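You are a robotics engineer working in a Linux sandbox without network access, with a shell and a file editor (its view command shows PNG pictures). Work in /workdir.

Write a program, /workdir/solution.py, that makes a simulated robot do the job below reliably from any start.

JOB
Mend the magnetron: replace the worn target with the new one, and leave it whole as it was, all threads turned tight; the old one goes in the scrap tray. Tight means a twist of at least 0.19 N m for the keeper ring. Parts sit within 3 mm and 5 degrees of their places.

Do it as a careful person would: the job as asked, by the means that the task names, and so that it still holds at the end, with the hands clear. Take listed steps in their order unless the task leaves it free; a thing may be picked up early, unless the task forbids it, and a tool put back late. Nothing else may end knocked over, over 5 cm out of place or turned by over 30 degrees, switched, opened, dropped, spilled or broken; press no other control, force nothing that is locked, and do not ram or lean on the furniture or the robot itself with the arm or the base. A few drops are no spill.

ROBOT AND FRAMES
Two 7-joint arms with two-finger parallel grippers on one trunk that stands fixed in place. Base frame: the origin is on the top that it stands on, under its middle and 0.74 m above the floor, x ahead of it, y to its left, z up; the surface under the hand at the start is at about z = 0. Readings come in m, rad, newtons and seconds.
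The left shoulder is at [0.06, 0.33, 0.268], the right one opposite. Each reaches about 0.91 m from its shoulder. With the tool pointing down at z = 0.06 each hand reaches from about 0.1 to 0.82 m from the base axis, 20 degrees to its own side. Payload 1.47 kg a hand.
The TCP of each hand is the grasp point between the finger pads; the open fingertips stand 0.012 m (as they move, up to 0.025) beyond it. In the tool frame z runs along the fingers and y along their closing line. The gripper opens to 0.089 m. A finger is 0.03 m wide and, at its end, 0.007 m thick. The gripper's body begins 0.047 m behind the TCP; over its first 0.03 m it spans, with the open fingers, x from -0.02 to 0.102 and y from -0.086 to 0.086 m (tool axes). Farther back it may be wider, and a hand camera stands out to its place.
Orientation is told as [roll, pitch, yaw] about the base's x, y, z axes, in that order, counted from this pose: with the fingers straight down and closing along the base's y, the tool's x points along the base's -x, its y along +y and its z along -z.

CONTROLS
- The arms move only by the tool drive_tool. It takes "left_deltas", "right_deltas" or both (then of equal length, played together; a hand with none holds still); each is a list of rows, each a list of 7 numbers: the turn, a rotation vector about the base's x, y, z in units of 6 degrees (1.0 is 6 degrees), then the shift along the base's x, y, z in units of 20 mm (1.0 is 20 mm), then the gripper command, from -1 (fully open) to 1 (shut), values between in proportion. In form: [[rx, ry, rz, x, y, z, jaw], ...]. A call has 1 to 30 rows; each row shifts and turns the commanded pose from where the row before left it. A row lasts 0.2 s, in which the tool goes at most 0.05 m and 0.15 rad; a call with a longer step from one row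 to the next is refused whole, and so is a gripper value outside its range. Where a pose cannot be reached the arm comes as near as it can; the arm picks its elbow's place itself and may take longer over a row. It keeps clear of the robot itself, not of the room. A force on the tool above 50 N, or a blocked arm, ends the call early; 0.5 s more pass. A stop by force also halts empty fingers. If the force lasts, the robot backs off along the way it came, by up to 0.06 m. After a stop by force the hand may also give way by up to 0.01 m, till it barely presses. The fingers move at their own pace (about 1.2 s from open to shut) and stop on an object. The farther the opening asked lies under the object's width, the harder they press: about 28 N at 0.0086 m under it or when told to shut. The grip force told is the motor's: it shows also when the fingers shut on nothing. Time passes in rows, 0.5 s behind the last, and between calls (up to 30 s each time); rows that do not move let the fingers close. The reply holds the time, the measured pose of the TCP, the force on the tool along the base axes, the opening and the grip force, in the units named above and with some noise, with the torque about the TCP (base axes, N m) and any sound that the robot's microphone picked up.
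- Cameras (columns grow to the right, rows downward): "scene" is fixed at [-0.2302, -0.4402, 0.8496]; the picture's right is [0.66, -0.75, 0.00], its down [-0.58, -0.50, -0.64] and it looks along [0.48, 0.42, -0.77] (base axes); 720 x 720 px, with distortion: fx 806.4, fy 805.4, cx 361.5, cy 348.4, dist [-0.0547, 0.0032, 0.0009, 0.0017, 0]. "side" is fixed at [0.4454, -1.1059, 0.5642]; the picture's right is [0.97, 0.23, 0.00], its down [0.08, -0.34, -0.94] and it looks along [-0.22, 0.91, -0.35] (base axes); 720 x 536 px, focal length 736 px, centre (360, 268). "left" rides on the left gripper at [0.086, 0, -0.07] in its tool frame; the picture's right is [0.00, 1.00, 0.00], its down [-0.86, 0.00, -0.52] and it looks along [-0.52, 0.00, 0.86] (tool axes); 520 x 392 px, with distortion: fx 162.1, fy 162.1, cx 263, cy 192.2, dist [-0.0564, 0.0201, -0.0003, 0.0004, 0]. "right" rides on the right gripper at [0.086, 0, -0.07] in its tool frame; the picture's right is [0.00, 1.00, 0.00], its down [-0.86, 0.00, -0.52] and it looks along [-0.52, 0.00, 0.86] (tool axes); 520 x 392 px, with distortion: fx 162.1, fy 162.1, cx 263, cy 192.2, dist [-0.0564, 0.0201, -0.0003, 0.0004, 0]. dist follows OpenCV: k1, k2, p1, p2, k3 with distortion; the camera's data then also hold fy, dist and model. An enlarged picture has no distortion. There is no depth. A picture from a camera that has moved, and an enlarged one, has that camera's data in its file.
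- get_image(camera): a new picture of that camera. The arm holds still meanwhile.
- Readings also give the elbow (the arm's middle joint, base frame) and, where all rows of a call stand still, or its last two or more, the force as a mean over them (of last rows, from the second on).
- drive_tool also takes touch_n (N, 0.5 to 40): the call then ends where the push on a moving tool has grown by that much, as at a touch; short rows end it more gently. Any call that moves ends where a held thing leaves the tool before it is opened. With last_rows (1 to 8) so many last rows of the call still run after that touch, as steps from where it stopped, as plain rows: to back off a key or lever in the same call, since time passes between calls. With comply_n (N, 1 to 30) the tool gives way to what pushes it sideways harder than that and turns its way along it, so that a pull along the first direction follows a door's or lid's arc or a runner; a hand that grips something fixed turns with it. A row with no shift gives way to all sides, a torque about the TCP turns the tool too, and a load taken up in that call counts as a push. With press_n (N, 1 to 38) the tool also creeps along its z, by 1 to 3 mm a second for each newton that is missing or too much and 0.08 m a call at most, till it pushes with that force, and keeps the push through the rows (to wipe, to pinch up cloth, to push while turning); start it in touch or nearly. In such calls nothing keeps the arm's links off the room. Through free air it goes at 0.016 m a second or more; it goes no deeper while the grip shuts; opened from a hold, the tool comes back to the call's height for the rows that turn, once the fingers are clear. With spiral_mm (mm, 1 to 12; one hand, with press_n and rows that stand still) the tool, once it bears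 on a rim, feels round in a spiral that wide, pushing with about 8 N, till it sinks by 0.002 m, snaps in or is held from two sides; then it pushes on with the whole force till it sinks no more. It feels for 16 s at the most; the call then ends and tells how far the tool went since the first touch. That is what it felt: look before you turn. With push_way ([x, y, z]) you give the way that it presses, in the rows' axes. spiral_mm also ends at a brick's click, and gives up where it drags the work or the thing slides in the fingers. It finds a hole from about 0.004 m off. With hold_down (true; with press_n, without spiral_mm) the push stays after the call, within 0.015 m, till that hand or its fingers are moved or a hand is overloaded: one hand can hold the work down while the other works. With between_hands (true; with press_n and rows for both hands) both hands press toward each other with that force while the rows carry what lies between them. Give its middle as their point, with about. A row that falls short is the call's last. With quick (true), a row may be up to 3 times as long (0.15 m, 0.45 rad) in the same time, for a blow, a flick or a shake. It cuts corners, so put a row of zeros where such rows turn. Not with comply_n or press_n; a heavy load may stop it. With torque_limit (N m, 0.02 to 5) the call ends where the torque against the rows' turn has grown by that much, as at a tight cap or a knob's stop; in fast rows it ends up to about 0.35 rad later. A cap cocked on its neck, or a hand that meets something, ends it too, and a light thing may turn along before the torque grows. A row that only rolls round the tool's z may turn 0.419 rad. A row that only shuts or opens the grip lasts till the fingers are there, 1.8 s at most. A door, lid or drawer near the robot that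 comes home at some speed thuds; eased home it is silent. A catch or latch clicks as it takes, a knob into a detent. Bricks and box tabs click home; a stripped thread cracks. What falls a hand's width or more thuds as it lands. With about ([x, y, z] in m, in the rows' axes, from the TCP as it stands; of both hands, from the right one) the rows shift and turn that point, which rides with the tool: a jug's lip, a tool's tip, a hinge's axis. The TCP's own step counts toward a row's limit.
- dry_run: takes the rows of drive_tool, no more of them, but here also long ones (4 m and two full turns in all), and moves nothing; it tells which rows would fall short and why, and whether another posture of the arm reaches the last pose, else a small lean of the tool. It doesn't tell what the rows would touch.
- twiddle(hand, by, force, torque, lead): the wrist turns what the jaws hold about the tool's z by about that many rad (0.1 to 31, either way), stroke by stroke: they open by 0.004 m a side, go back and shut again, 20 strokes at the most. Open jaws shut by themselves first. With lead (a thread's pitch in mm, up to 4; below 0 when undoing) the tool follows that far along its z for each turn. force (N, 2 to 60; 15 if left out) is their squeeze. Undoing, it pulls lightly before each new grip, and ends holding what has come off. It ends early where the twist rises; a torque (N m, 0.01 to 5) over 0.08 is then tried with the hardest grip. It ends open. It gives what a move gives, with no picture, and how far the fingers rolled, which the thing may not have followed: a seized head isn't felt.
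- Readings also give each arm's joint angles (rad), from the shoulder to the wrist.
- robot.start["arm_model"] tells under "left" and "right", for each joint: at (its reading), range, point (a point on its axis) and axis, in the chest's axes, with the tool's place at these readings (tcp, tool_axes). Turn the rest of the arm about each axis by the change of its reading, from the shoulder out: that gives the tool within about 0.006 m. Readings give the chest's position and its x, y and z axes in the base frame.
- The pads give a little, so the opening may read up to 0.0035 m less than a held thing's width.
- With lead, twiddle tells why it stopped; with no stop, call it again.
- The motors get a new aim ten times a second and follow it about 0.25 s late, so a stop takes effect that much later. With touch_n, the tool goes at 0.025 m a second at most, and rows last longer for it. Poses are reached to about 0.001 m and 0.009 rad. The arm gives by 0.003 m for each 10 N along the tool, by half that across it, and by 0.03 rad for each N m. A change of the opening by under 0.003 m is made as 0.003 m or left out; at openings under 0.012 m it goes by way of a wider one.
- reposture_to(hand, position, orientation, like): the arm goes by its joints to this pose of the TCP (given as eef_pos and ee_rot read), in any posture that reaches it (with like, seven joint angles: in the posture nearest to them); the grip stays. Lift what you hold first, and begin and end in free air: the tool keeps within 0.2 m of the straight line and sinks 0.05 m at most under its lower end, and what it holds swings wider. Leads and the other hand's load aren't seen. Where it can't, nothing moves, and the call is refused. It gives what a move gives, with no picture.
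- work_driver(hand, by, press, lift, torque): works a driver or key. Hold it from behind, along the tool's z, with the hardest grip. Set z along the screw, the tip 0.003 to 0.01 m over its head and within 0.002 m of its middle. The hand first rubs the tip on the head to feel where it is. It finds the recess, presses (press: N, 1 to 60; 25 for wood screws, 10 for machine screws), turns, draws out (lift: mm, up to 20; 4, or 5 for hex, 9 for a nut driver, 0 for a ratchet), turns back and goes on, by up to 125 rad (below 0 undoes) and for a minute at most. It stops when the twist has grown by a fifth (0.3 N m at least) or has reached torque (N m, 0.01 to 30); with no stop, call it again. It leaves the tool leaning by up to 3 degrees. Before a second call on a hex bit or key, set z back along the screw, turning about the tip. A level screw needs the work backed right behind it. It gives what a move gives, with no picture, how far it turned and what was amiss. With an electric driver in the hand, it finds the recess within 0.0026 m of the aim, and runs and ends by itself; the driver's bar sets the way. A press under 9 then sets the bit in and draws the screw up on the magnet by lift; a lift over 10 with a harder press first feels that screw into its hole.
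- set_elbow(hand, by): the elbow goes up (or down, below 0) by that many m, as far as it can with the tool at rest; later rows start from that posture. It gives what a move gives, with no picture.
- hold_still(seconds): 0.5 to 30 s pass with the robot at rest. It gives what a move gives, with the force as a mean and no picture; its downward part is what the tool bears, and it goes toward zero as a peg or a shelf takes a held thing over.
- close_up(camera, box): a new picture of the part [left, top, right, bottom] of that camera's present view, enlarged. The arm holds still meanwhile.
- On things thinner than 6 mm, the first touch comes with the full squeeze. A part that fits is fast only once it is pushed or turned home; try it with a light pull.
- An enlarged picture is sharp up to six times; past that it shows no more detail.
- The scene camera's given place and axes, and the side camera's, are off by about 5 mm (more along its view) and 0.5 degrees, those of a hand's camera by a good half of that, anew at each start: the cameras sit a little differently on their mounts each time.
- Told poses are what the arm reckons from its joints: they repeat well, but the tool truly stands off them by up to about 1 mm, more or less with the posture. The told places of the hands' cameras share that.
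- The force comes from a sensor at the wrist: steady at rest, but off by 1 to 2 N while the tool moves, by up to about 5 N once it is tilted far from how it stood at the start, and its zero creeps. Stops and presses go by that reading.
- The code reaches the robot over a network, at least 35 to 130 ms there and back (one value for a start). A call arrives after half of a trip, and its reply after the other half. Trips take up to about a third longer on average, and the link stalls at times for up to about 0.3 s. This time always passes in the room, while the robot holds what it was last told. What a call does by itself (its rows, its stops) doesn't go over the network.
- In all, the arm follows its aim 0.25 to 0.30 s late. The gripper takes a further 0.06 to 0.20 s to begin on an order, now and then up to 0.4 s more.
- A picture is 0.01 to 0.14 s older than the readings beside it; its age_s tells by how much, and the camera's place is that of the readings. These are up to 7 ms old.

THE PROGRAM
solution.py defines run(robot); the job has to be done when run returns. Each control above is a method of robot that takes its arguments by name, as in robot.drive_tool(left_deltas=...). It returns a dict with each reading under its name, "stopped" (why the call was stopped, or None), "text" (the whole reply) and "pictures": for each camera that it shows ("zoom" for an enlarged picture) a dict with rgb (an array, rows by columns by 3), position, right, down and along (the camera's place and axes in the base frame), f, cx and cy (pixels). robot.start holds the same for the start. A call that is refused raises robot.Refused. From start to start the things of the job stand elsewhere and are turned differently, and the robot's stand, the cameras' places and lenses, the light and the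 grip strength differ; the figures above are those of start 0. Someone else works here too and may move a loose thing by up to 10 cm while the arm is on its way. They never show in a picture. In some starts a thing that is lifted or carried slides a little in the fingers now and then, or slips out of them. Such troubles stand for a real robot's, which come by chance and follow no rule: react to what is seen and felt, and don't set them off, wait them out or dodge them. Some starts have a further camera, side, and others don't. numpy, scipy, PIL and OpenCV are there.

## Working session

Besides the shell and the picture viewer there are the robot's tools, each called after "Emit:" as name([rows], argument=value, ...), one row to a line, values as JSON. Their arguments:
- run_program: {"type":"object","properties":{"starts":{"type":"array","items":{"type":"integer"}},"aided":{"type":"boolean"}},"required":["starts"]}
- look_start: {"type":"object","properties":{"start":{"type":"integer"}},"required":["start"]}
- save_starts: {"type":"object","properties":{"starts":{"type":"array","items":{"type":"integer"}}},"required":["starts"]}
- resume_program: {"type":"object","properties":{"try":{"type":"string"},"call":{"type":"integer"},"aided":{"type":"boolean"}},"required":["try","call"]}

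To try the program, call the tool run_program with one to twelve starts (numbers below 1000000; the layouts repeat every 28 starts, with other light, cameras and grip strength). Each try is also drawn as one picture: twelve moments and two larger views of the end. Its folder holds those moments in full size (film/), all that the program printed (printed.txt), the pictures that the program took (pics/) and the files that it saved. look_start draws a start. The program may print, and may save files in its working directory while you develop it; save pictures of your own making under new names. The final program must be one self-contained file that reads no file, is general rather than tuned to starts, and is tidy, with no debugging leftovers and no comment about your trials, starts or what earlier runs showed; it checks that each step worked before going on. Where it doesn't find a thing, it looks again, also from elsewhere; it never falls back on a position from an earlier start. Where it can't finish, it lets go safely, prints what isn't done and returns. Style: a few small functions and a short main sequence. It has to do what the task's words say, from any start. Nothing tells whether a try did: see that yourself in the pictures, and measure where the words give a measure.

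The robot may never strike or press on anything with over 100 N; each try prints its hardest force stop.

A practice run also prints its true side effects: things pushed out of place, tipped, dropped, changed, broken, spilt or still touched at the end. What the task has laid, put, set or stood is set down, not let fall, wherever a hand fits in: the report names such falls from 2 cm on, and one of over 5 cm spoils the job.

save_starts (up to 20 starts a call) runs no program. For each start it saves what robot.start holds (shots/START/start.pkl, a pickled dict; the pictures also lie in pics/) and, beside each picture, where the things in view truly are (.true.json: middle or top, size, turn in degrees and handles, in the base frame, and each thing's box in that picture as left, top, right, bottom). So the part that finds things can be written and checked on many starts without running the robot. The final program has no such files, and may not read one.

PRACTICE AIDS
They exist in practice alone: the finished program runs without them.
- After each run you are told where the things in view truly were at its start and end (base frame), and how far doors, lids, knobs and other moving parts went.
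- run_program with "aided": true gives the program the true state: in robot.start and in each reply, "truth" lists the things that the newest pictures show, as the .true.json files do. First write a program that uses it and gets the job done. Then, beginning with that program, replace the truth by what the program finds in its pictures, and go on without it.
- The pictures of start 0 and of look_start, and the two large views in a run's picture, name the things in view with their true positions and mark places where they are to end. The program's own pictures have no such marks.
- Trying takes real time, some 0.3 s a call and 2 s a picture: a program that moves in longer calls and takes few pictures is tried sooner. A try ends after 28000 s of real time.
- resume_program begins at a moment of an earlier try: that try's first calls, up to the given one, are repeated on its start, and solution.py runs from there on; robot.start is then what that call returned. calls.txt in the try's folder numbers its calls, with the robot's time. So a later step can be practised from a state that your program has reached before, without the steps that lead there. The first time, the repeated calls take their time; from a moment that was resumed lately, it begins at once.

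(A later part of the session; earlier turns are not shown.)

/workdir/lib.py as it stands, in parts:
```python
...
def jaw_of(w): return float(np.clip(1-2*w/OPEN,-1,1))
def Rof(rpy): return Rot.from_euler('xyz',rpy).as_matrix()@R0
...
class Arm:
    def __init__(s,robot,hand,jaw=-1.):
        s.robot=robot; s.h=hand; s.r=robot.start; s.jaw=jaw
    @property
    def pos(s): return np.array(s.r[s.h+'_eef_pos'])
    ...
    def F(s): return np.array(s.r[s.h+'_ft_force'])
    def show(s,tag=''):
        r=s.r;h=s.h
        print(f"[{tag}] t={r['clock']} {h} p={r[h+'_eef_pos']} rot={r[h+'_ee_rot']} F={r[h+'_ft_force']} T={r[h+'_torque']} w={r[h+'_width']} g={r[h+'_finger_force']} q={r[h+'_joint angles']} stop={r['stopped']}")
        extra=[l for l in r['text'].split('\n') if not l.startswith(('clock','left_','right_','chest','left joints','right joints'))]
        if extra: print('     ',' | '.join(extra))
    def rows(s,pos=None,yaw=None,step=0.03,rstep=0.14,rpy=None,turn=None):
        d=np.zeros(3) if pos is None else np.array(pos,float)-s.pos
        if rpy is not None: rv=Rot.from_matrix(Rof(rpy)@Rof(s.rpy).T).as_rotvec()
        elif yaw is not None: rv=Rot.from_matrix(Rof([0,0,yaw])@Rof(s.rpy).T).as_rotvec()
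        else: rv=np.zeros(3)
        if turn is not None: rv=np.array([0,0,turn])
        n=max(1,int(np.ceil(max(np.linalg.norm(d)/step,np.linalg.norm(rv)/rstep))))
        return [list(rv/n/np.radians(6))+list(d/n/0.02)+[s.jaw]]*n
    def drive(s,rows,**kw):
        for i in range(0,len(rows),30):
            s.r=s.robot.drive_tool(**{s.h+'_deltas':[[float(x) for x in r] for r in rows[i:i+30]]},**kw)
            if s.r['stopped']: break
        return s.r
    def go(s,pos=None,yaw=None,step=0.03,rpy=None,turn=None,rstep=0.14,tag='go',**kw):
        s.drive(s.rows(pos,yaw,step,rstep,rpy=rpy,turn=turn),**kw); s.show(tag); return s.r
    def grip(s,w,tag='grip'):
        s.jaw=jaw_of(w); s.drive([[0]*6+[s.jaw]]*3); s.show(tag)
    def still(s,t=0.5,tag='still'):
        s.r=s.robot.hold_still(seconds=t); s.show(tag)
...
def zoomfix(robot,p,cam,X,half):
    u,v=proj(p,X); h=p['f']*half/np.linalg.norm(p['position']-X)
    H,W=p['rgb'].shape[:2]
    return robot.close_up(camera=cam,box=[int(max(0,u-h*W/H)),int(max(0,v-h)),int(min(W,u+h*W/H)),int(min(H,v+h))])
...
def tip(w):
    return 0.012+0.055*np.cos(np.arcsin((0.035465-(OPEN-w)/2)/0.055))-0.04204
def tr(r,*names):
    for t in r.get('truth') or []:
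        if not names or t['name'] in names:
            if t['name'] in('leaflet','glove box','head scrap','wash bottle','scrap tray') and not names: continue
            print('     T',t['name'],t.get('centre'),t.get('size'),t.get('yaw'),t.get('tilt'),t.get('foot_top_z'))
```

View /workdir/my/c.png

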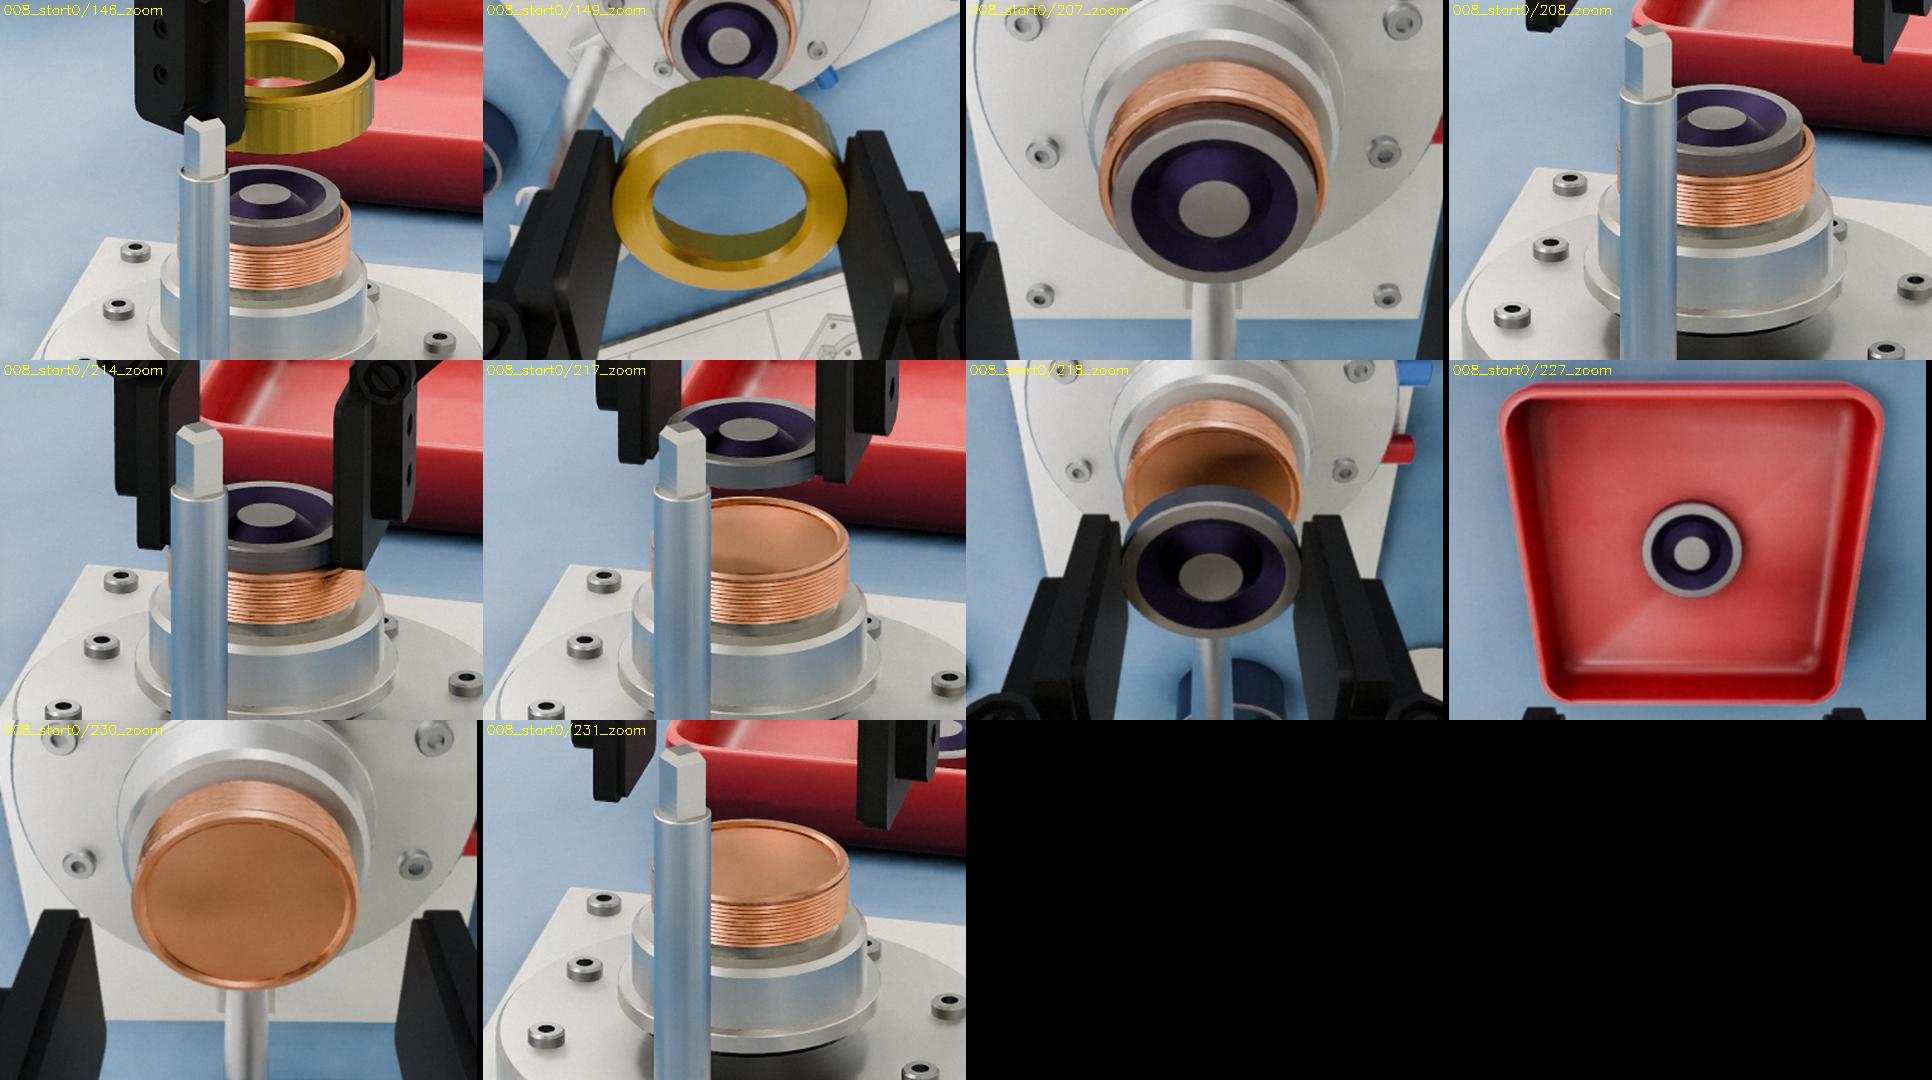

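```bash
cd /workdir; python - <<'E'
s=open('lib.py').read()
s=s.replace("s.robot=robot; s.h=hand; s.r=robot.start; s.jaw=jaw","s.robot=robot; s.h=hand; s.r=robot.start if hand+'_eef_pos' in robot.start else robot.hold_still(seconds=0.5); s.jaw=jaw; s.sync()\n    def sync(s): s.cp=s.pos; s.cR=Rof(s.rpy)")
s=s.replace("np.array(pos,float)-s.pos","np.array(pos,float)-s.cp").replace("@Rof(s.rpy).T","@s.cR.T")
s=s.replace("""            if s.r['stopped']: break
""","""            if s.r['stopped'] or 'out of reach' in s.r['text'] or any(k in kw for k in('press_n','comply_n')):
                s.sync(); break
            for r in rows[i:i+30]:
                s.cp=s.cp+np.array(r[3:6])*0.02; s.cR=Rot.from_rotvec(np.array(r[:3])*np.radians(6)).as_matrix()@s.cR
""")
s=s.replace("""print(f"[{tag}] t={r['clock']} {h} p=""","""print(f"[{tag}] {r['clock']} p=""").replace(""" q={r[h+'_joint angles']} stop={r['stopped']}")""",""" e={np.round((s.pos-s.cp)*1000,1)}")""")
s=s.replace("' | '.join(extra))","' | '.join(extra).replace('; the commanded pose now lies on the row\\'s line, as far along as the tool got',''))")
s+='''
SIDE0=dict(position=np.array([0.4454,-1.1059,0.5642]),right=np.array([0.9727,0.2319,0]),down=np.array([0.0807,-0.3382,-0.9376]),along=np.array([-0.2175,0.912,-0.3477]),f=736.3,cx=360,cy=268,rgb=np.zeros((536,720)))
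'''
open('lib.py','w').write(s)
E
cat > exp.py <<'E'
def run(robot):
    C=np.array([0.21,-0.02,0])
    A=Arm(robot,'right',jaw_of(0.052))
    def look(X,names,half=0.045):
        r=zoomfix(robot,SIDE0,'side',np.array(X),half); tr(r,*names)
    H=np.pi/2
    A.go(C+[0,0,0.17],-H)
    A.go([0.067,-0.162,0.15],-0.8)
    A.go([0.067,-0.162,0.028+tip(0.038)],-0.8,touch_n=4)
    A.grip(0);A.still()
    A.go([0.067,-0.162,0.17],-0.8)
    A.go(C+[0,0,0.17],-H)
    A.go(C+[0,0,0.092],-H)
    look(C+[0,0,0.06],['new target'])
    A.go(C+[0,0,0.08],None,step=0.001,touch_n=3,tag='touch');A.still()
    look(C+[0,0,0.06],['new target'])
    A.go(A.cp+[0,0,-0.003],None,step=0.001,tag='press');A.still()
    look(C+[0,0,0.06],['new target'])
    A.go(A.cp+[0,0,0.003],None,step=0.001,tag='unpress');A.still()
    A.grip(0.066)
    A.go(C+[0,0,0.14],-H)
    look(C+[0,0,0.06],['new target'])
    A.go([0.311,0.049,0.14],-0.5)
    A.go([0.311,0.049,0.002+tip(0.051)],-0.5,touch_n=4)
    A.grip(0);A.still()
    A.go([0.311,0.049,0.14],-0.5)
    A.go(C+[0,0,0.14],-0.5)
    A.go(C+[0,0,0.095],-0.5)
    look(C+[0,0,0.06],['keeper ring'])
    A.go(C+[0,0,0.078],None,step=0.001,touch_n=4,tag='touch');A.still()
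    look(C+[0,0,0.06],['keeper ring'])
    A.go(A.cp+[0,0,-0.001],None,turn=-2.094,tag='turn',torque_limit=0.3);A.still()
    look(C+[0,0,0.06],['keeper ring'])
    A.go(A.cp+[0,0,0.003],None,step=0.001,tag='pull');A.still()
    look(C+[0,0,0.06],['keeper ring'])
E
cat lib.py exp.py > solution.py; cat > last.sh <<'E'
R=$(ls -d runs/*|tail -1); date; echo $R; cut -c1-${2:-170} $R/printed.txt | head -${1:-80}; tail -1 $R/calls.txt
E
```

```text
(no output)
```

Emit:
resume_program(try="008_start0", call=197, aided=true)

```text
start 0: the program ran to its end; ended at 362 s after 37 calls; force stops 3, the hardest at 93 N; side effects: head keeper is still touched; picture: runs/009_start0/film.png
truly, at the start (base frame, m): new target middle [0.067, -0.162, 0.029], turned -67.0 degrees; chimney middle [0.21, -0.02, 0.087], turned -90.0 degrees; ground shield middle [0.21, -0.02, 0.057], turned -90.0 degrees; shutter middle [0.21, -0.045, 0.116], turned -90.0 degrees; head scrap top [0.215, 0.18, 0.004], turned -90.0 degrees; leaflet middle [0.502, -0.114, 0.133], turned -93.0 degrees; scrap tray middle [0.215, 0.18, 0.013], turned -90.0 degrees; glove box middle [0.515, 0.4, 0.035], turned -86.0 degrees; target stand middle [0.067, -0.162, 0.013], turned -67.0 degrees
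truly, at the end (base frame, m): new target middle [0.212, -0.021, 0.07], turned 179.0 degrees; chimney middle [0.22, -0.18, 0.012], turned -90.0 degrees; keeper ring middle [0.21, -0.02, 0.069], turned -160.0 degrees; ground shield middle [0.23, -0.28, 0.025], turned -90.0 degrees; shutter middle [0.309, -0.199, 0.015], turned -90.0 degrees; worn target middle [0.21, -0.02, 0.063], turned -90.0 degrees; head scrap top [0.215, 0.18, 0.004], turned -90.0 degrees; target stand middle [0.067, -0.162, 0.013], turned -67.0 degrees; scrap tray middle [0.215, 0.18, 0.013], turned -90.0 degrees; leaflet middle [0.502, -0.114, 0.133], turned -93.0 degrees; glove box middle [0.515, 0.4, 0.035], turned -86.0 degrees
1, 0.0] w=0.0655 g=0.0 e=[ 0.  -0.3 -0.4]
      stops so far: 3, the hardest at 93 N
[grip] 344.7 p=[0.3108, 0.0486, 0.0244] rot=[0.004, 0.0, -0.503] F=[0.0, -0.1, -0.1] T=[0.0, 0.03, 0.0] w=0.05 g=27.3 e=[-0.2 -0.4 -0. ]
      stops so far: 3, the hardest at 93 N
[still] 345.8 p=[0.3108, 0.0486, 0.0244] rot=[0.004, 0.0, -0.503] F=[-0.2, -0.1, 0.0] T=[0.01, 0.01, 0.0] w=0.05 g=27.5 e=[-0.2 -0.4 -0. ]
      stops so far: 3, the hardest at 93 N
[go] 347.1 p=[0.3107, 0.0485, 0.1403] rot=[0.002, 0.0, -0.503] F=[-0.1, -0.1, -0.8] T=[0.01, -0.01, 0.0] w=0.05 g=27.4 e=[-0.3 -0.5  0.3]
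      stops so far: 3, the hardest at 93 N
[go] 348.7 p=[0.2101, -0.0203, 0.1405] rot=[0.004, 0.0, -0.505] F=[0.2, -0.1, -1.1] T=[0.02, 0.03, 0.0] w=0.05 g=27.5 e=[ 0.1 -0.3  0.5]
      stops so far: 3, the hardest at 93 N
[go] 349.7 p=[0.2095, -0.0206, 0.095] rot=[0.004, 0.0, -0.503] F=[0.0, -0.3, -0.7] T=[0.03, 0.02, 0.0] w=0.05 g=27.5 e=[-0.5 -0.6  0. ]
      stops so far: 3, the hardest at 93 N
     T keeper ring [0.209, -0.021, 0.078] [0.051, 0.051, 0.015] -40.0 0 [0.071, 0.086]
[touch] 353.1 p=[0.2101, -0.02, 0.085] rot=[0.004, 0.0, -0.503] F=[-0.6, -0.6, 0.3] T=[0.01, -0.05, 0.01] w=0.05 g=27.5 e=[0. 0. 0.]
      stops so far: 3, the hardest at 93 N | stopped in row 14 (right hand): the force on the tool changed by as much as was asked
[still] 354.2 p=[0.2102, -0.0199, 0.085] rot=[0.004, 0.0, -0.503] F=[-0.2, -0.4, 0.2] T=[0.02, 0.0, 0.0] w=0.05 g=27.6 e=[0.1 0.1 0. ]
      stops so far: 3, the hardest at 93 N
     T keeper ring [0.21, -0.02, 0.068] [0.051, 0.051, 0.015] -40.0 0 [0.061, 0.076]
[turn] 357.9 p=[0.21, -0.0201, 0.0849] rot=[0.0, 0.002, -2.597] F=[-0.2, -0.2, 3.0] T=[-0.02, 0.0, 0.02] w=0.05 g=28.0 e=[-0.1 -0.1  0.9]
      stops so far: 3, the hardest at 93 N
[still] 359.0 p=[0.21, -0.02, 0.0849] rot=[0.0, 0.002, -2.597] F=[0.0, -0.1, 2.8] T=[-0.01, 0.05, 0.01] w=0.05 g=27.9 e=[-0.1  0.   0.9]
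      stops so far: 3, the hardest at 93 N
     T keeper ring [0.211, -0.02, 0.068] [0.051, 0.051, 0.015] -160.0 0 [0.061, 0.076]
[pull] 360.4 p=[0.2099, -0.0202, 0.0862] rot=[0.002, 0.0, -2.595] F=[0.0, -0.1, -1.0] T=[0.01, 0.0, 0.0] w=0.05 g=27.3 e=[-0.2 -0.2 -0.8]
      stops so far: 3, the hardest at 93 N
[still] 361.5 p=[0.2099, -0.0201, 0.0862] rot=[0.002, 0.0, -2.595] F=[0.0, -0.2, -1.0] T=[0.02, 0.01, 0.01] w=0.05 g=27.6 e=[-0.2 -0.1 -0.8]
      stops so far: 3, the hardest at 93 N
     T keeper ring [0.21, -0.02, 0.069] [0.051, 0.051, 0.015] -160.0 0 [0.062, 0.077]
```

```bash
cd /workdir; sh last.sh 42
```

```text
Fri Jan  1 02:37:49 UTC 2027
runs/009_start0
[go] 311.2 p=[0.2105, -0.0191, 0.17] rot=[-0.002, -0.005, -1.573] F=[0.5, 0.0, 0.0] T=[-0.01, 0.07, 0.01] w=0.0517 g=0.1 e=[0.5 0.9 0. ]
      stops so far: 3, the hardest at 93 N
[go] 313.2 p=[0.0686, -0.1618, 0.1485] rot=[0.003, 0.0, -0.797] F=[0.0, 0.3, -0.1] T=[-0.05, -0.01, 0.0] w=0.0517 g=0.0 e=[ 1.6  0.2 -1.5]
      stops so far: 3, the hardest at 93 N
[go] 317.7 p=[0.0672, -0.1615, 0.0515] rot=[0.0, -0.005, -0.801] F=[-0.3, -0.2, 0.0] T=[0.03, -0.02, -0.01] w=0.0517 g=0.0 e=[ 0.2  0.5 -0.5]
      stops so far: 3, the hardest at 93 N
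[grip] 319.3 p=[0.067, -0.1617, 0.0516] rot=[0.002, -0.007, -0.801] F=[-0.1, -0.1, 0.6] T=[0.01, -0.02, 0.01] w=0.038 g=28.4 e=[-0.   0.3 -0.4]
      stops so far: 3, the hardest at 93 N
[still] 320.4 p=[0.067, -0.1617, 0.0516] rot=[0.002, -0.007, -0.801] F=[-0.3, 0.0, 0.6] T=[-0.02, -0.04, 0.0] w=0.038 g=27.8 e=[-0.   0.3 -0.4]
      stops so far: 3, the hardest at 93 N
[go] 321.9 p=[0.0681, -0.1619, 0.1698] rot=[0.002, -0.005, -0.801] F=[-0.5, 0.0, -0.1] T=[0.0, -0.07, 0.01] w=0.038 g=27.5 e=[ 1.1  0.1 -0.2]
      stops so far: 3, the hardest at 93 N
[go] 324.0 p=[0.211, -0.019, 0.1698] rot=[0.005, -0.004, -1.569] F=[-0.3, 0.1, -0.6] T=[0.0, -0.03, 0.0] w=0.038 g=27.7 e=[ 1.   1.  -0.2]
      stops so far: 3, the hardest at 93 N
[go] 325.2 p=[0.2111, -0.0192, 0.092] rot=[0.0, 0.0, -1.571] F=[0.1, 0.7, 2.1] T=[-0.01, -0.02, 0.01] w=0.038 g=28.0 e=[1.1 0.8 0. ]
      stops so far: 3, the hardest at 93 N
     T new target [0.211, -0.019, 0.07] [0.038, 0.038, 0.006] -111.0 0 [0.066, 0.073]
[touch] 326.4 p=[0.2106, -0.0197, 0.0919] rot=[0.0, -0.002, -1.569] F=[-0.5, 0.0, 0.6] T=[-0.02, -0.04, 0.0] w=0.038 g=27.6 e=[0. 0. 0.]
      stops so far: 3, the hardest at 93 N | stopped in row 3 (right hand): the force on the tool changed by as much as was asked
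[still] 327.5 p=[0.2108, -0.0196, 0.092] rot=[-0.002, -0.002, -1.571] F=[-0.3, -0.2, 0.2] T=[0.01, -0.03, 0.0] w=0.038 g=27.9 e=[0.2 0.1 0.1]
      stops so far: 3, the hardest at 93 N
     T new target [0.211, -0.02, 0.07] [0.038, 0.038, 0.006] -111.0 0 [0.066, 0.073]
[press] 329.0 p=[0.2108, -0.0193, 0.0919] rot=[0.0, -0.002, -1.571] F=[-0.7, -2.5, 7.4] T=[-0.04, -0.03, 0.01] w=0.038 g=28.2 e=[0.2 0.4 3. ]
      stops so far: 3, the hardest at 93 N
[still] 330.1 p=[0.2109, -0.0192, 0.0919] rot=[0.0, 0.0, -1.571] F=[-0.7, -1.7, 7.0] T=[-0.05, -0.05, 0.01] w=0.038 g=28.1 e=[0.3 0.5 3. ]
      stops so far: 3, the hardest at 93 N
     T new target [0.211, -0.019, 0.07] [0.038, 0.038, 0.006] -111.0 0 [0.066, 0.073]
[unpress] 331.6 p=[0.2108, -0.019, 0.092] rot=[-0.002, -0.002, -1.571] F=[-0.3, -0.3, 0.4] T=[0.01, -0.02, 0.0] w=0.038 g=28.1 e=[0.2 0.7 0.1]
      stops so far: 3, the hardest at 93 N
[still] 332.6 p=[0.2109, -0.019, 0.0919] rot=[-0.002, -0.002, -1.571] F=[-0.2, -0.1, 0.2] T=[0.01, 0.0, 0.01] w=0.038 g=28.3 e=[0.3 0.7 0. ]
      stops so far: 3, the hardest at 93 N
[grip] 334.4 p=[0.2109, -0.019, 0.0919] rot=[-0.002, -0.002, -1.571] F=[-0.4, -0.2, 0.0] T=[0.02, -0.05, 0.0] w=0.0655 g=0.0 e=[0.3 0.7 0. ]
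      stops so far: 3, the hardest at 93 N
[go] 335.4 p=[0.2097, -0.0205, 0.1403] rot=[0.0, 0.0, -1.569] F=[0.0, -0.1, -0.1] T=[0.01, 0.0, -0.01] w=0.0655 g=0.1 e=[-0.3 -0.5  0.3]
      stops so far: 3, the hardest at 93 N
     T new target [0.211, -0.019, 0.07] [0.038, 0.038, 0.006] -111.0 0 [0.066, 0.073]
[go] 337.7 p=[0.311, 0.0487, 0.1401] rot=[0.002, 0.0, -0.499] F=[-0.1, 0.0, 0.2] T=[0.0, -0.01, 0.0] w=0.0655 g=0.0 e=[ 0.  -0.3  0.1]
      stops so far: 3, the hardest at 93 N
[go] 342.9 p=[0.311, 0.0487, 0.024] rot=[0.004, -0.002, -0.503] F=[-0.2, 0.0, -0.1] T=[-0.01, -0.01, 0.0] w=0.0655 g=0.0 e=[ 0.  -0.3 -0.4]
      stops so far: 3, the hardest at 93 N
[grip] 344.7 p=[0.3108, 0.0486, 0.0244] rot=[0.004, 0.0, -0.503] F=[0.0, -0.1, -0.1] T=[0.0, 0.03, 0.0] w=0.05 g=27.3 e=[-0.2 -0.4 -0. ]
      stops so far: 3, the hardest at 93 N
234 361.6 s close_up
```

```bash
cd /workdir; ls runs/009_start0/film runs/009_start0/pics | head -50; diff <(head -197 runs/009_start0/calls.txt) runs/008_start0/calls.txt | head -20; sed -n '170,200p' runs/009_start0/calls.txt | tr '\n' ';'; echo;  sed -n '170,200p' runs/008_start0/calls.txt | tr '\n' ';'
```

```text
runs/009_start0/film:
00_240s.png
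01_253s.png
02_253s.png
03_266s.png
04_281s.png
05_295s.png
06_295s.png
07_311s.png
08_329s.png
09_347s.png
10_347s.png
11_362s.png

runs/009_start0/pics:
232_zoom.json
232_zoom.png
242_zoom.json
242_zoom.png
245_zoom.json
245_zoom.png
249_zoom.json
249_zoom.png
254_zoom.json
254_zoom.png
263_zoom.json
263_zoom.png
266_zoom.json
266_zoom.png
269_zoom.json
269_zoom.png
272_zoom.json
272_zoom.png
123,182c123,182
< 123 246.7 s drive_tool
< 124 247.7 s hold_still
< 125 249.3 s drive_tool
< 126 250.7 s drive_tool
< 127 250.8 s get_image
< 128 253.0 s drive_tool
< 129 253.8 s drive_tool
< 130 254.6 s drive_tool
< 131 255.3 s drive_tool
< 132 256.1 s drive_tool
< 133 256.9 s drive_tool
< 134 257.7 s drive_tool
< 135 258.5 s drive_tool
< 136 259.3 s drive_tool
< 137 260.1 s drive_tool
< 138 260.9 s drive_tool
< 139 261.6 s drive_tool
< 140 262.4 s drive_tool
< 141 263.2 s drive_tool
170 286.2 s drive_tool;171 287.0 s drive_tool;172 287.8 s drive_tool;173 288.6 s drive_tool;174 289.6 s drive_tool;175 289.6 s close_up;176 289.7 s close_up;177 291.3 s drive_tool;178 292.8 s drive_tool;179 294.4 s drive_tool;180 295.5 s hold_still;181 295.6 s close_up;182 296.8 s drive_tool;183 297.9 s hold_still;184 298.0 s close_up;185 298.1 s close_up;186 299.1 s drive_tool;187 300.1 s drive_tool;188 301.2 s drive_tool;189 302.2 s drive_tool;190 303.2 s hold_still;191 304.6 s drive_tool;192 306.0 s drive_tool;193 306.1 s close_up;194 308.1 s drive_tool;195 309.1 s drive_tool;196 309.1 s close_up;197 309.2 s close_up;198 311.2 s drive_tool;199 313.2 s drive_tool;200 317.7 s drive_tool;
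170 285.5 s drive_tool;171 286.3 s drive_tool;172 287.1 s drive_tool;173 287.9 s drive_tool;174 288.9 s drive_tool;175 288.9 s close_up;176 289.0 s close_up;177 290.4 s drive_tool;178 291.9 s drive_tool;179 293.7 s drive_tool;180 294.8 s hold_still;181 294.9 s close_up;182 296.9 s drive_tool;183 297.9 s hold_still;184 298.0 s close_up;185 298.1 s close_up;186 299.2 s drive_tool;187 301.2 s drive_tool;188 302.6 s drive_tool;189 304.8 s drive_tool;190 305.9 s hold_still;191 307.4 s drive_tool;192 308.8 s drive_tool;193 308.9 s close_up;194 310.9 s drive_tool;195 311.9 s drive_tool;196 312.0 s close_up;197 312.1 s close_up;
```

View /workdir/runs/009_start0/film.png

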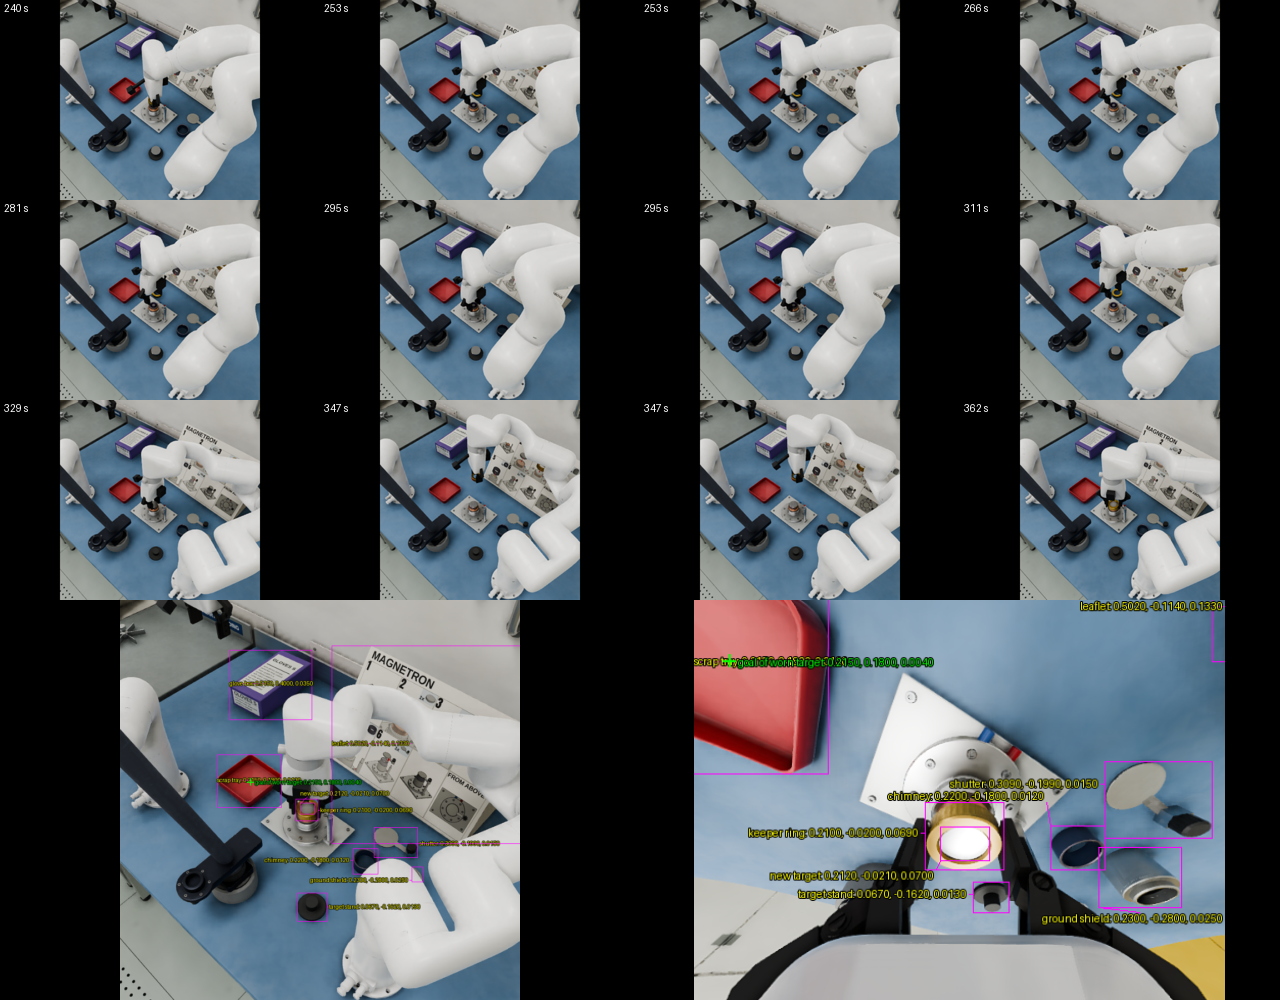

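```bash
cd /workdir; sed -i "s/'chest','left joints','right joints'/'chest','left joints','right joints','stops so far'/" lib.py; cat > exp.py <<'E'
def run(robot):
    C=np.array([0.21,-0.02,0]); H=np.pi/2
    L=Arm(robot,'left'); L.go([0.3,0.35,0.34],0)
    A=Arm(robot,'right')
    def look(X,names,half=0.045):
        r=zoomfix(robot,SIDE0,'side',np.array(X),half); tr(r,*names)
    def over(xy,yaw,z=0.19):
        A.go([A.cp[0],A.cp[1],z]); A.go([xy[0],xy[1],z],yaw)
    def take(xy,yaw,w,ztip,lift):
        A.jaw=jaw_of(w+0.016)
        z=ztip+tip(w)
        over(xy,yaw)
        A.go([xy[0],xy[1],z+0.02],yaw)
        A.go([xy[0],xy[1],z],yaw,touch_n=5,tag='down')
        A.grip(0); A.still()
        for i in range(lift):
            A.go(A.cp+[0,0,0.002],None,step=0.001,tag='pull')
        return z
    def put(xy,yaw,z,w):
        over(xy,yaw)
        A.go([xy[0],xy[1],z+0.008],yaw)
        A.go([xy[0],xy[1],z-0.004],yaw,step=0.002,touch_n=3,tag='touch'); A.still()
        A.grip(w+0.016)
    def fit(xy,yaw,z,w,name,up):
        over(xy,yaw)
        A.go([xy[0],xy[1],z+up],yaw)
        look([xy[0],xy[1],z-0.02],[name])
        A.go([xy[0],xy[1],z-0.004],yaw,step=0.001,touch_n=4,tag='touch'); A.still()
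        look([xy[0],xy[1],z-0.02],[name])
        for i in range(5):
            A.go(A.cp+[0,0,-0.002],None,step=0.001,tag='press')
        look([xy[0],xy[1],z-0.02],[name])
        A.go(A.pos+[0,0,0.001],None,step=0.002,tag='unpress')
        A.go(A.cp+[0,0,0.001],None,step=0.002,tag='pull')
        A.go(A.cp+[0,0,-0.002],None,step=0.002,tag='back')
        A.grip(w+0.016)
        look([xy[0],xy[1],z-0.02],[name])
    K=C[:2]+[0,-0.066]
    zs=take(K,0,0.023,0.119,6); put([0.31,-0.24],0,zs-0.101,0.023)
    zc=take(C,-H,0.052,0.082,3); put([0.22,-0.15],-H,zc-0.075,0.052)
    zg=take(C,-H,0.059,0.055,6); put([0.33,0.07],-H,zg-0.032,0.059)
    z=0.058+tip(0.051)
    A.jaw=jaw_of(0.064); over(C,-H-1.05); A.go(C+[0,0,z+0.02]);A.go(C+[0,0,z],touch_n=5)
    for i in range(14):
        A.grip(0)
        z+=0.00033
        A.go(C+[0,0,z],None,turn=2.094,tag='turn');
        if i>=7:
            A.go(C+[0,0,z+0.003],None,step=0.001,tag='pull')
            if A.F[2]>-2.5: break
            A.go(C+[0,0,z])
        A.grip(0.062)
        A.go(None,None,turn=-2.094,rstep=0.4)
    print('STROKES',i+1)
    A.go(A.cp+[0,0,0.02],step=0.005,touch_n=15)
    put([0.11,0.11],-H,0.002+tip(0.051),0.051)
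    take(C,-H,0.038,0.0625,2); put([0.215,0.18],-H,0.0065+tip(0.038),0.038)
    take([0.067,-0.162],-0.8,0.038,0.029,1); fit(C,-H,0.063+tip(0.038),0.038,'new target',0.006)
    take([0.11,0.11],-H,0.051,0.003,1)
    over(C,-H+1.05); A.go(C+[0,0,0.095])
    A.go(C+[0,0,0.076],None,step=0.001,touch_n=4,tag='touch');A.still()
    look(C+[0,0,0.06],['keeper ring'])
    z=A.pos[2]-0.001
    for i in range(14):
        z-=0.00033
        A.go(C+[0,0,z],None,turn=-2.094,tag='turn',torque_limit=0.3); stop=A.r['stopped']; A.still()
        if i<2 or stop: look(C+[0,0,0.06],['keeper ring'])
        A.grip(0.062)
        if stop: break
        A.go(None,None,turn=2.094,rstep=0.4)
        A.grip(0)
    take([0.33,0.07],-H,0.059,0.023,1); fit(C,-H,zg,0.059,'ground shield',0.042)
    take([0.22,-0.15],-H,0.052,0.007,1); fit(C,-H,zc,0.052,'chimney',0.012)
    take([0.31,-0.24],0,0.023,0.018,1); fit(K,0,zs,0.023,'shutter',0.016)
    over(K,0,0.25)
    tr(robot.get_image(camera='right'))
E
cat lib.py exp.py > solution.py
```

```text
(no output)
```

Emit:
run_program(starts=[0], aided=true)

```text
start 0: the program ran to its end; ended at 460 s after 288 calls; force stops 0; side effects: none; picture: runs/010_start0/film.png
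truly, at the start (base frame, m): new target middle [0.067, -0.162, 0.029], turned -67.0 degrees; chimney middle [0.21, -0.02, 0.087], turned -90.0 degrees; ground shield middle [0.21, -0.02, 0.057], turned -90.0 degrees; shutter middle [0.21, -0.045, 0.116], turned -90.0 degrees; head scrap top [0.215, 0.18, 0.004], turned -90.0 degrees; leaflet middle [0.502, -0.114, 0.133], turned -93.0 degrees; scrap tray middle [0.215, 0.18, 0.013], turned -90.0 degrees; glove box middle [0.515, 0.4, 0.035], turned -86.0 degrees; target stand middle [0.067, -0.162, 0.013], turned -67.0 degrees
truly, at the end (base frame, m): new target middle [0.026, -0.192, 0.003], turned -119.0 degrees; chimney middle [0.21, -0.019, 0.088], turned -86.0 degrees; ground shield middle [0.21, -0.02, 0.058], turned -89.0 degrees; shutter middle [0.21, -0.045, 0.116], turned -90.0 degrees; worn target middle [0.217, 0.18, 0.007], turned -90.0 degrees; head scrap top [0.215, 0.18, 0.004], turned -90.0 degrees; target stand middle [0.069, -0.16, 0.013], turned -63.0 degrees; leaflet middle [0.502, -0.114, 0.133], turned -93.0 degrees; scrap tray middle [0.215, 0.18, 0.013], turned -90.0 degrees; glove box middle [0.515, 0.4, 0.035], turned -86.0 degrees
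on the tool changed by as much as was asked
[still] 446.9 p=[0.2096, -0.0855, 0.1451] rot=[-0.004, 0.003, 0.0] F=[0.2, -0.2, -0.1] T=[0.01, 0.04, 0.0] w=0.022 g=27.5 e=[-0.1  0.   0. ]
     T shutter [0.21, -0.046, 0.117] [0.107, 0.056, 0.03] -90.0 0 [0.102, 0.132]
[press] 448.2 p=[0.2098, -0.0851, 0.145] rot=[-0.004, 0.003, 0.0] F=[-0.5, -1.3, 5.0] T=[-0.08, 0.08, 0.01] w=0.022 g=28.3 e=[0.1 0.4 1.9]
[press] 449.4 p=[0.2098, -0.085, 0.1449] rot=[-0.005, 0.003, 0.0] F=[-1.8, -4.3, 10.0] T=[-0.14, 0.07, 0.02] w=0.022 g=27.8 e=[0.1 0.5 3.8]
[press] 450.6 p=[0.2098, -0.0848, 0.1446] rot=[-0.005, 0.005, 0.0] F=[-2.6, -6.1, 15.2] T=[-0.2, 0.12, 0.02] w=0.022 g=27.9 e=[0.1 0.7 5.5]
[press] 451.8 p=[0.2099, -0.0851, 0.1434] rot=[0.0, 0.002, 0.0] F=[-4.7, -4.1, 17.0] T=[-0.08, 0.05, -0.02] w=0.022 g=28.0 e=[0.2 0.4 6.3]
      heard: snap
[press] 452.9 p=[0.2099, -0.085, 0.1429] rot=[-0.005, 0.003, -0.002] F=[-4.0, -8.3, 20.2] T=[-0.21, 0.11, -0.02] w=0.022 g=27.7 e=[0.2 0.5 7.8]
     T shutter [0.21, -0.045, 0.116] [0.107, 0.056, 0.03] -90.0 0 [0.101, 0.131]
[unpress] 454.6 p=[0.2099, -0.085, 0.1429] rot=[-0.004, 0.003, -0.002] F=[0.4, 1.3, -2.5] T=[-0.01, 0.01, -0.03] w=0.022 g=28.0 e=[-0. -0. -1.]
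[pull] 455.4 p=[0.2099, -0.085, 0.1429] rot=[-0.004, 0.003, -0.002] F=[1.1, 1.9, -6.1] T=[0.02, 0.02, -0.02] w=0.022 g=28.0 e=[-0. -0. -2.]
[back] 456.4 p=[0.2099, -0.085, 0.1429] rot=[-0.004, 0.003, -0.002] F=[-0.1, -0.4, -0.6] T=[-0.04, 0.06, -0.03] w=0.022 g=27.4 e=[-0. -0. -0.]
[grip] 458.0 p=[0.2099, -0.085, 0.1428] rot=[-0.004, 0.003, -0.002] F=[0.1, -0.1, -0.3] T=[-0.01, 0.02, 0.01] w=0.0389 g=0.1 e=[-0.  -0.  -0.1]
     T shutter [0.21, -0.045, 0.116] [0.107, 0.056, 0.03] -90.0 0 [0.101, 0.131]
[go] 459.5 p=[0.2098, -0.0858, 0.2496] rot=[-0.004, 0.003, 0.0] F=[-0.1, -0.2, -0.1] T=[0.01, 0.01, -0.01] w=0.0389 g=0.0 e=[-0.1 -0.8 -0.4]
[go] 460.2 p=[0.21, -0.0856, 0.2497] rot=[0.002, -0.004, -0.002] F=[0.1, 0.0, -0.4] T=[-0.01, 0.04, -0.01] w=0.0389 g=0.1 e=[ 0.   0.4 -0.3]
     T new target [0.026, -0.192, 0.003] [0.038, 0.038, 0.006] -119.0 0 [0.0, 0.006]
     T chimney [0.21, -0.019, 0.088] [0.052, 0.052, 0.024] -86.0 0 [0.076, 0.1]
     T ground shield [0.21, -0.02, 0.058] [0.059, 0.059, 0.05] -89.0 0 [0.033, 0.083]
     T shutter [0.21, -0.045, 0.116] [0.107, 0.056, 0.03] -90.0 0 [0.101, 0.131]
     T worn target [0.217, 0.18, 0.007] [0.038, 0.038, 0.006] -90.0 0 [0.004, 0.01]
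     T target stand [0.069, -0.16, 0.013] [0.06, 0.06, 0.026] -63.0 0 [0.0, 0.026]
```

```bash
cd /workdir; sh last.sh 1000 150 | grep -v "^\[go\|^\[down\|^\[grip" | sed 's/ rot=\[[^]]*\]//; s/ g=[0-9.]*//; s/(right hand): the force on the tool changed by as much as was asked//' | awk '/STROKES/{f=1} !f' | head -70
```

```text
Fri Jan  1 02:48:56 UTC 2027
runs/010_start0
[still] 11.2 p=[0.2101, -0.0852, 0.1438] F=[-0.4, 3.7, 0.0] T=[0.01, 0.01, 0.01] w=0.022 e=[ 0.1  0.8 -0.1]
[pull] 12.4 p=[0.2101, -0.0852, 0.1438] F=[1.4, 7.3, -5.8] T=[0.04, -0.02, 0.0] w=0.022 e=[ 0.1  0.8 -2.1]
[pull] 13.6 p=[0.2102, -0.0856, 0.1473] F=[0.1, 0.7, -1.4] T=[-0.01, -0.02, 0.01] w=0.022 e=[ 0.2  0.4 -0.6]
      heard: pop
[pull] 14.7 p=[0.2102, -0.0856, 0.149] F=[-0.1, 0.5, -1.1] T=[-0.05, -0.04, 0.0] w=0.022 e=[ 0.2  0.4 -0.9]
[pull] 15.9 p=[0.2102, -0.0854, 0.1511] F=[-0.2, 0.1, -1.1] T=[-0.04, -0.03, 0.0] w=0.022 e=[ 0.2  0.6 -0.8]
[pull] 17.1 p=[0.2101, -0.0857, 0.1536] F=[-0.2, 0.1, -0.9] T=[-0.04, -0.02, 0.0] w=0.022 e=[ 0.1  0.3 -0.3]
[pull] 18.3 p=[0.21, -0.086, 0.1563] F=[-0.1, -0.1, -0.8] T=[-0.01, 0.0, 0.01] w=0.022 e=[0.  0.  0.4]
[touch] 24.9 p=[0.3102, -0.2399, 0.0427] F=[-0.5, -0.3, 0.4] T=[-0.03, -0.02, 0.0] w=0.022 e=[0. 0. 0.]
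      stopped in row 6 
[still] 25.9 p=[0.3102, -0.2399, 0.0427] F=[-0.5, -0.1, 0.4] T=[-0.04, -0.02, 0.01] w=0.022 e=[0. 0. 0.]
[still] 37.5 p=[0.2103, -0.0208, 0.1048] F=[0.0, -0.1, 0.2] T=[0.01, -0.01, 0.0] w=0.052 e=[ 0.3 -0.8  0.5]
[pull] 38.7 p=[0.2104, -0.0205, 0.1062] F=[-0.1, 0.1, -0.8] T=[-0.01, -0.01, 0.01] w=0.052 e=[ 0.4 -0.5 -0.1]
[pull] 39.9 p=[0.2104, -0.0209, 0.1084] F=[-0.4, 0.1, -0.8] T=[0.01, 0.06, 0.01] w=0.052 e=[ 0.4 -0.9  0.1]
[pull] 41.1 p=[0.2106, -0.0206, 0.11] F=[0.0, 0.1, -0.6] T=[-0.02, 0.01, 0.01] w=0.052 e=[ 0.6 -0.6 -0.3]
[touch] 47.5 p=[0.2207, -0.1507, 0.0296] F=[-0.2, 0.0, 1.0] T=[-0.03, -0.04, 0.0] w=0.052 e=[0. 0. 0.]
      stopped in row 6 
[still] 48.6 p=[0.2207, -0.1507, 0.0296] F=[0.0, -0.1, 0.3] T=[0.0, -0.01, 0.0] w=0.052 e=[0. 0. 0.]
[still] 59.5 p=[0.2098, -0.02, 0.0759] F=[0.0, 0.1, 0.2] T=[-0.02, 0.01, -0.02] w=0.0592 e=[-0.2  0.  -0.1]
[pull] 60.6 p=[0.2098, -0.02, 0.0759] F=[1.2, 2.2, -3.1] T=[-0.01, -0.04, 0.05] w=0.0592 e=[-0.2  0.  -2.1]
[pull] 61.8 p=[0.2098, -0.0202, 0.0791] F=[-0.2, -0.1, -2.2] T=[0.02, -0.02, 0.0] w=0.0592 e=[-0.2 -0.2 -0.9]
      heard: pop
[pull] 63.0 p=[0.2096, -0.0203, 0.081] F=[-0.1, 0.3, -2.5] T=[-0.02, -0.03, 0.0] w=0.0592 e=[-0.4 -0.3 -1. ]
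[pull] 64.2 p=[0.2097, -0.0203, 0.0838] F=[0.0, 0.1, -2.4] T=[-0.02, 0.0, 0.0] w=0.0592 e=[-0.3 -0.3 -0.2]
[pull] 65.4 p=[0.2094, -0.0203, 0.0861] F=[-0.3, 0.3, -2.5] T=[-0.04, -0.05, 0.01] w=0.0592 e=[-0.6 -0.3  0.1]
[pull] 66.6 p=[0.2099, -0.0205, 0.0879] F=[-0.1, 0.4, -2.1] T=[-0.06, -0.02, 0.0] w=0.0592 e=[-0.1 -0.5 -0.1]
[touch] 73.7 p=[0.3301, 0.07, 0.0435] F=[-0.1, 0.3, -2.5] T=[-0.06, 0.0, 0.01] w=0.0592 e=[0. 0. 0.]
      stopped in row 7 
[still] 74.8 p=[0.3303, 0.0702, 0.0438] F=[-0.1, 0.0, -2.4] T=[-0.01, -0.01, 0.0] w=0.0592 e=[0.2 0.2 0.3]
[turn] 88.1 p=[0.21, -0.0195, 0.0808] F=[0.0, 0.0, 0.2] T=[-0.02, -0.05, 0.0] w=0.0508 e=[0.  0.5 0. ]
[turn] 97.0 p=[0.2094, -0.019, 0.0811] F=[-2.6, 1.5, 2.2] T=[-0.03, 0.01, -0.04] w=0.0511 e=[-0.6  1.   0. ]
[turn] 106.0 p=[0.2095, -0.0192, 0.0805] F=[-2.4, 2.2, 0.2] T=[-0.01, 0.02, -0.03] w=0.0508 e=[-0.5  0.8 -0.9]
[turn] 114.7 p=[0.2092, -0.0191, 0.0808] F=[-2.5, 2.2, 0.0] T=[0.0, 0.0, -0.04] w=0.0508 e=[-0.8  0.9 -1. ]
[turn] 123.2 p=[0.2099, -0.0195, 0.0808] F=[0.3, -0.3, 0.1] T=[0.02, 0.0, -0.05] w=0.0511 e=[-0.1  0.5 -1.3]
[turn] 131.8 p=[0.2099, -0.0196, 0.0806] F=[-0.4, -0.2, 0.0] T=[0.04, -0.03, -0.05] w=0.0508 e=[-0.1  0.4 -1.8]
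[turn] 140.5 p=[0.2097, -0.0192, 0.0806] F=[-2.1, 2.3, 0.0] T=[-0.01, 0.01, -0.04] w=0.0508 e=[-0.3  0.8 -2.1]
[turn] 149.1 p=[0.2097, -0.0191, 0.0803] F=[-1.9, 2.4, -0.1] T=[-0.07, 0.04, -0.03] w=0.0511 e=[-0.3  0.9 -2.8]
[pull] 150.5 p=[0.2097, -0.0191, 0.0803] F=[-0.1, 5.6, -7.6] T=[-0.01, 0.01, -0.02] w=0.0511 e=[-0.3  0.9 -5.8]
[turn] 160.0 p=[0.2097, -0.0192, 0.0805] F=[-2.2, 1.9, 0.0] T=[0.01, 0.02, -0.02] w=0.0508 e=[-0.3  0.8 -2.9]
[pull] 161.4 p=[0.2097, -0.0192, 0.0805] F=[-0.4, 5.4, -7.8] T=[0.09, -0.02, -0.02] w=0.0508 e=[-0.3  0.8 -5.9]
[turn] 170.9 p=[0.21, -0.0192, 0.0804] F=[-0.1, -0.1, 0.0] T=[-0.01, 0.0, -0.01] w=0.0508 e=[ 0.   0.8 -3.3]
[pull] 172.3 p=[0.2099, -0.0194, 0.0839] F=[0.0, 0.0, -1.1] T=[0.0, 0.0, -0.01] w=0.0508 e=[-0.1  0.6 -2.8]
```

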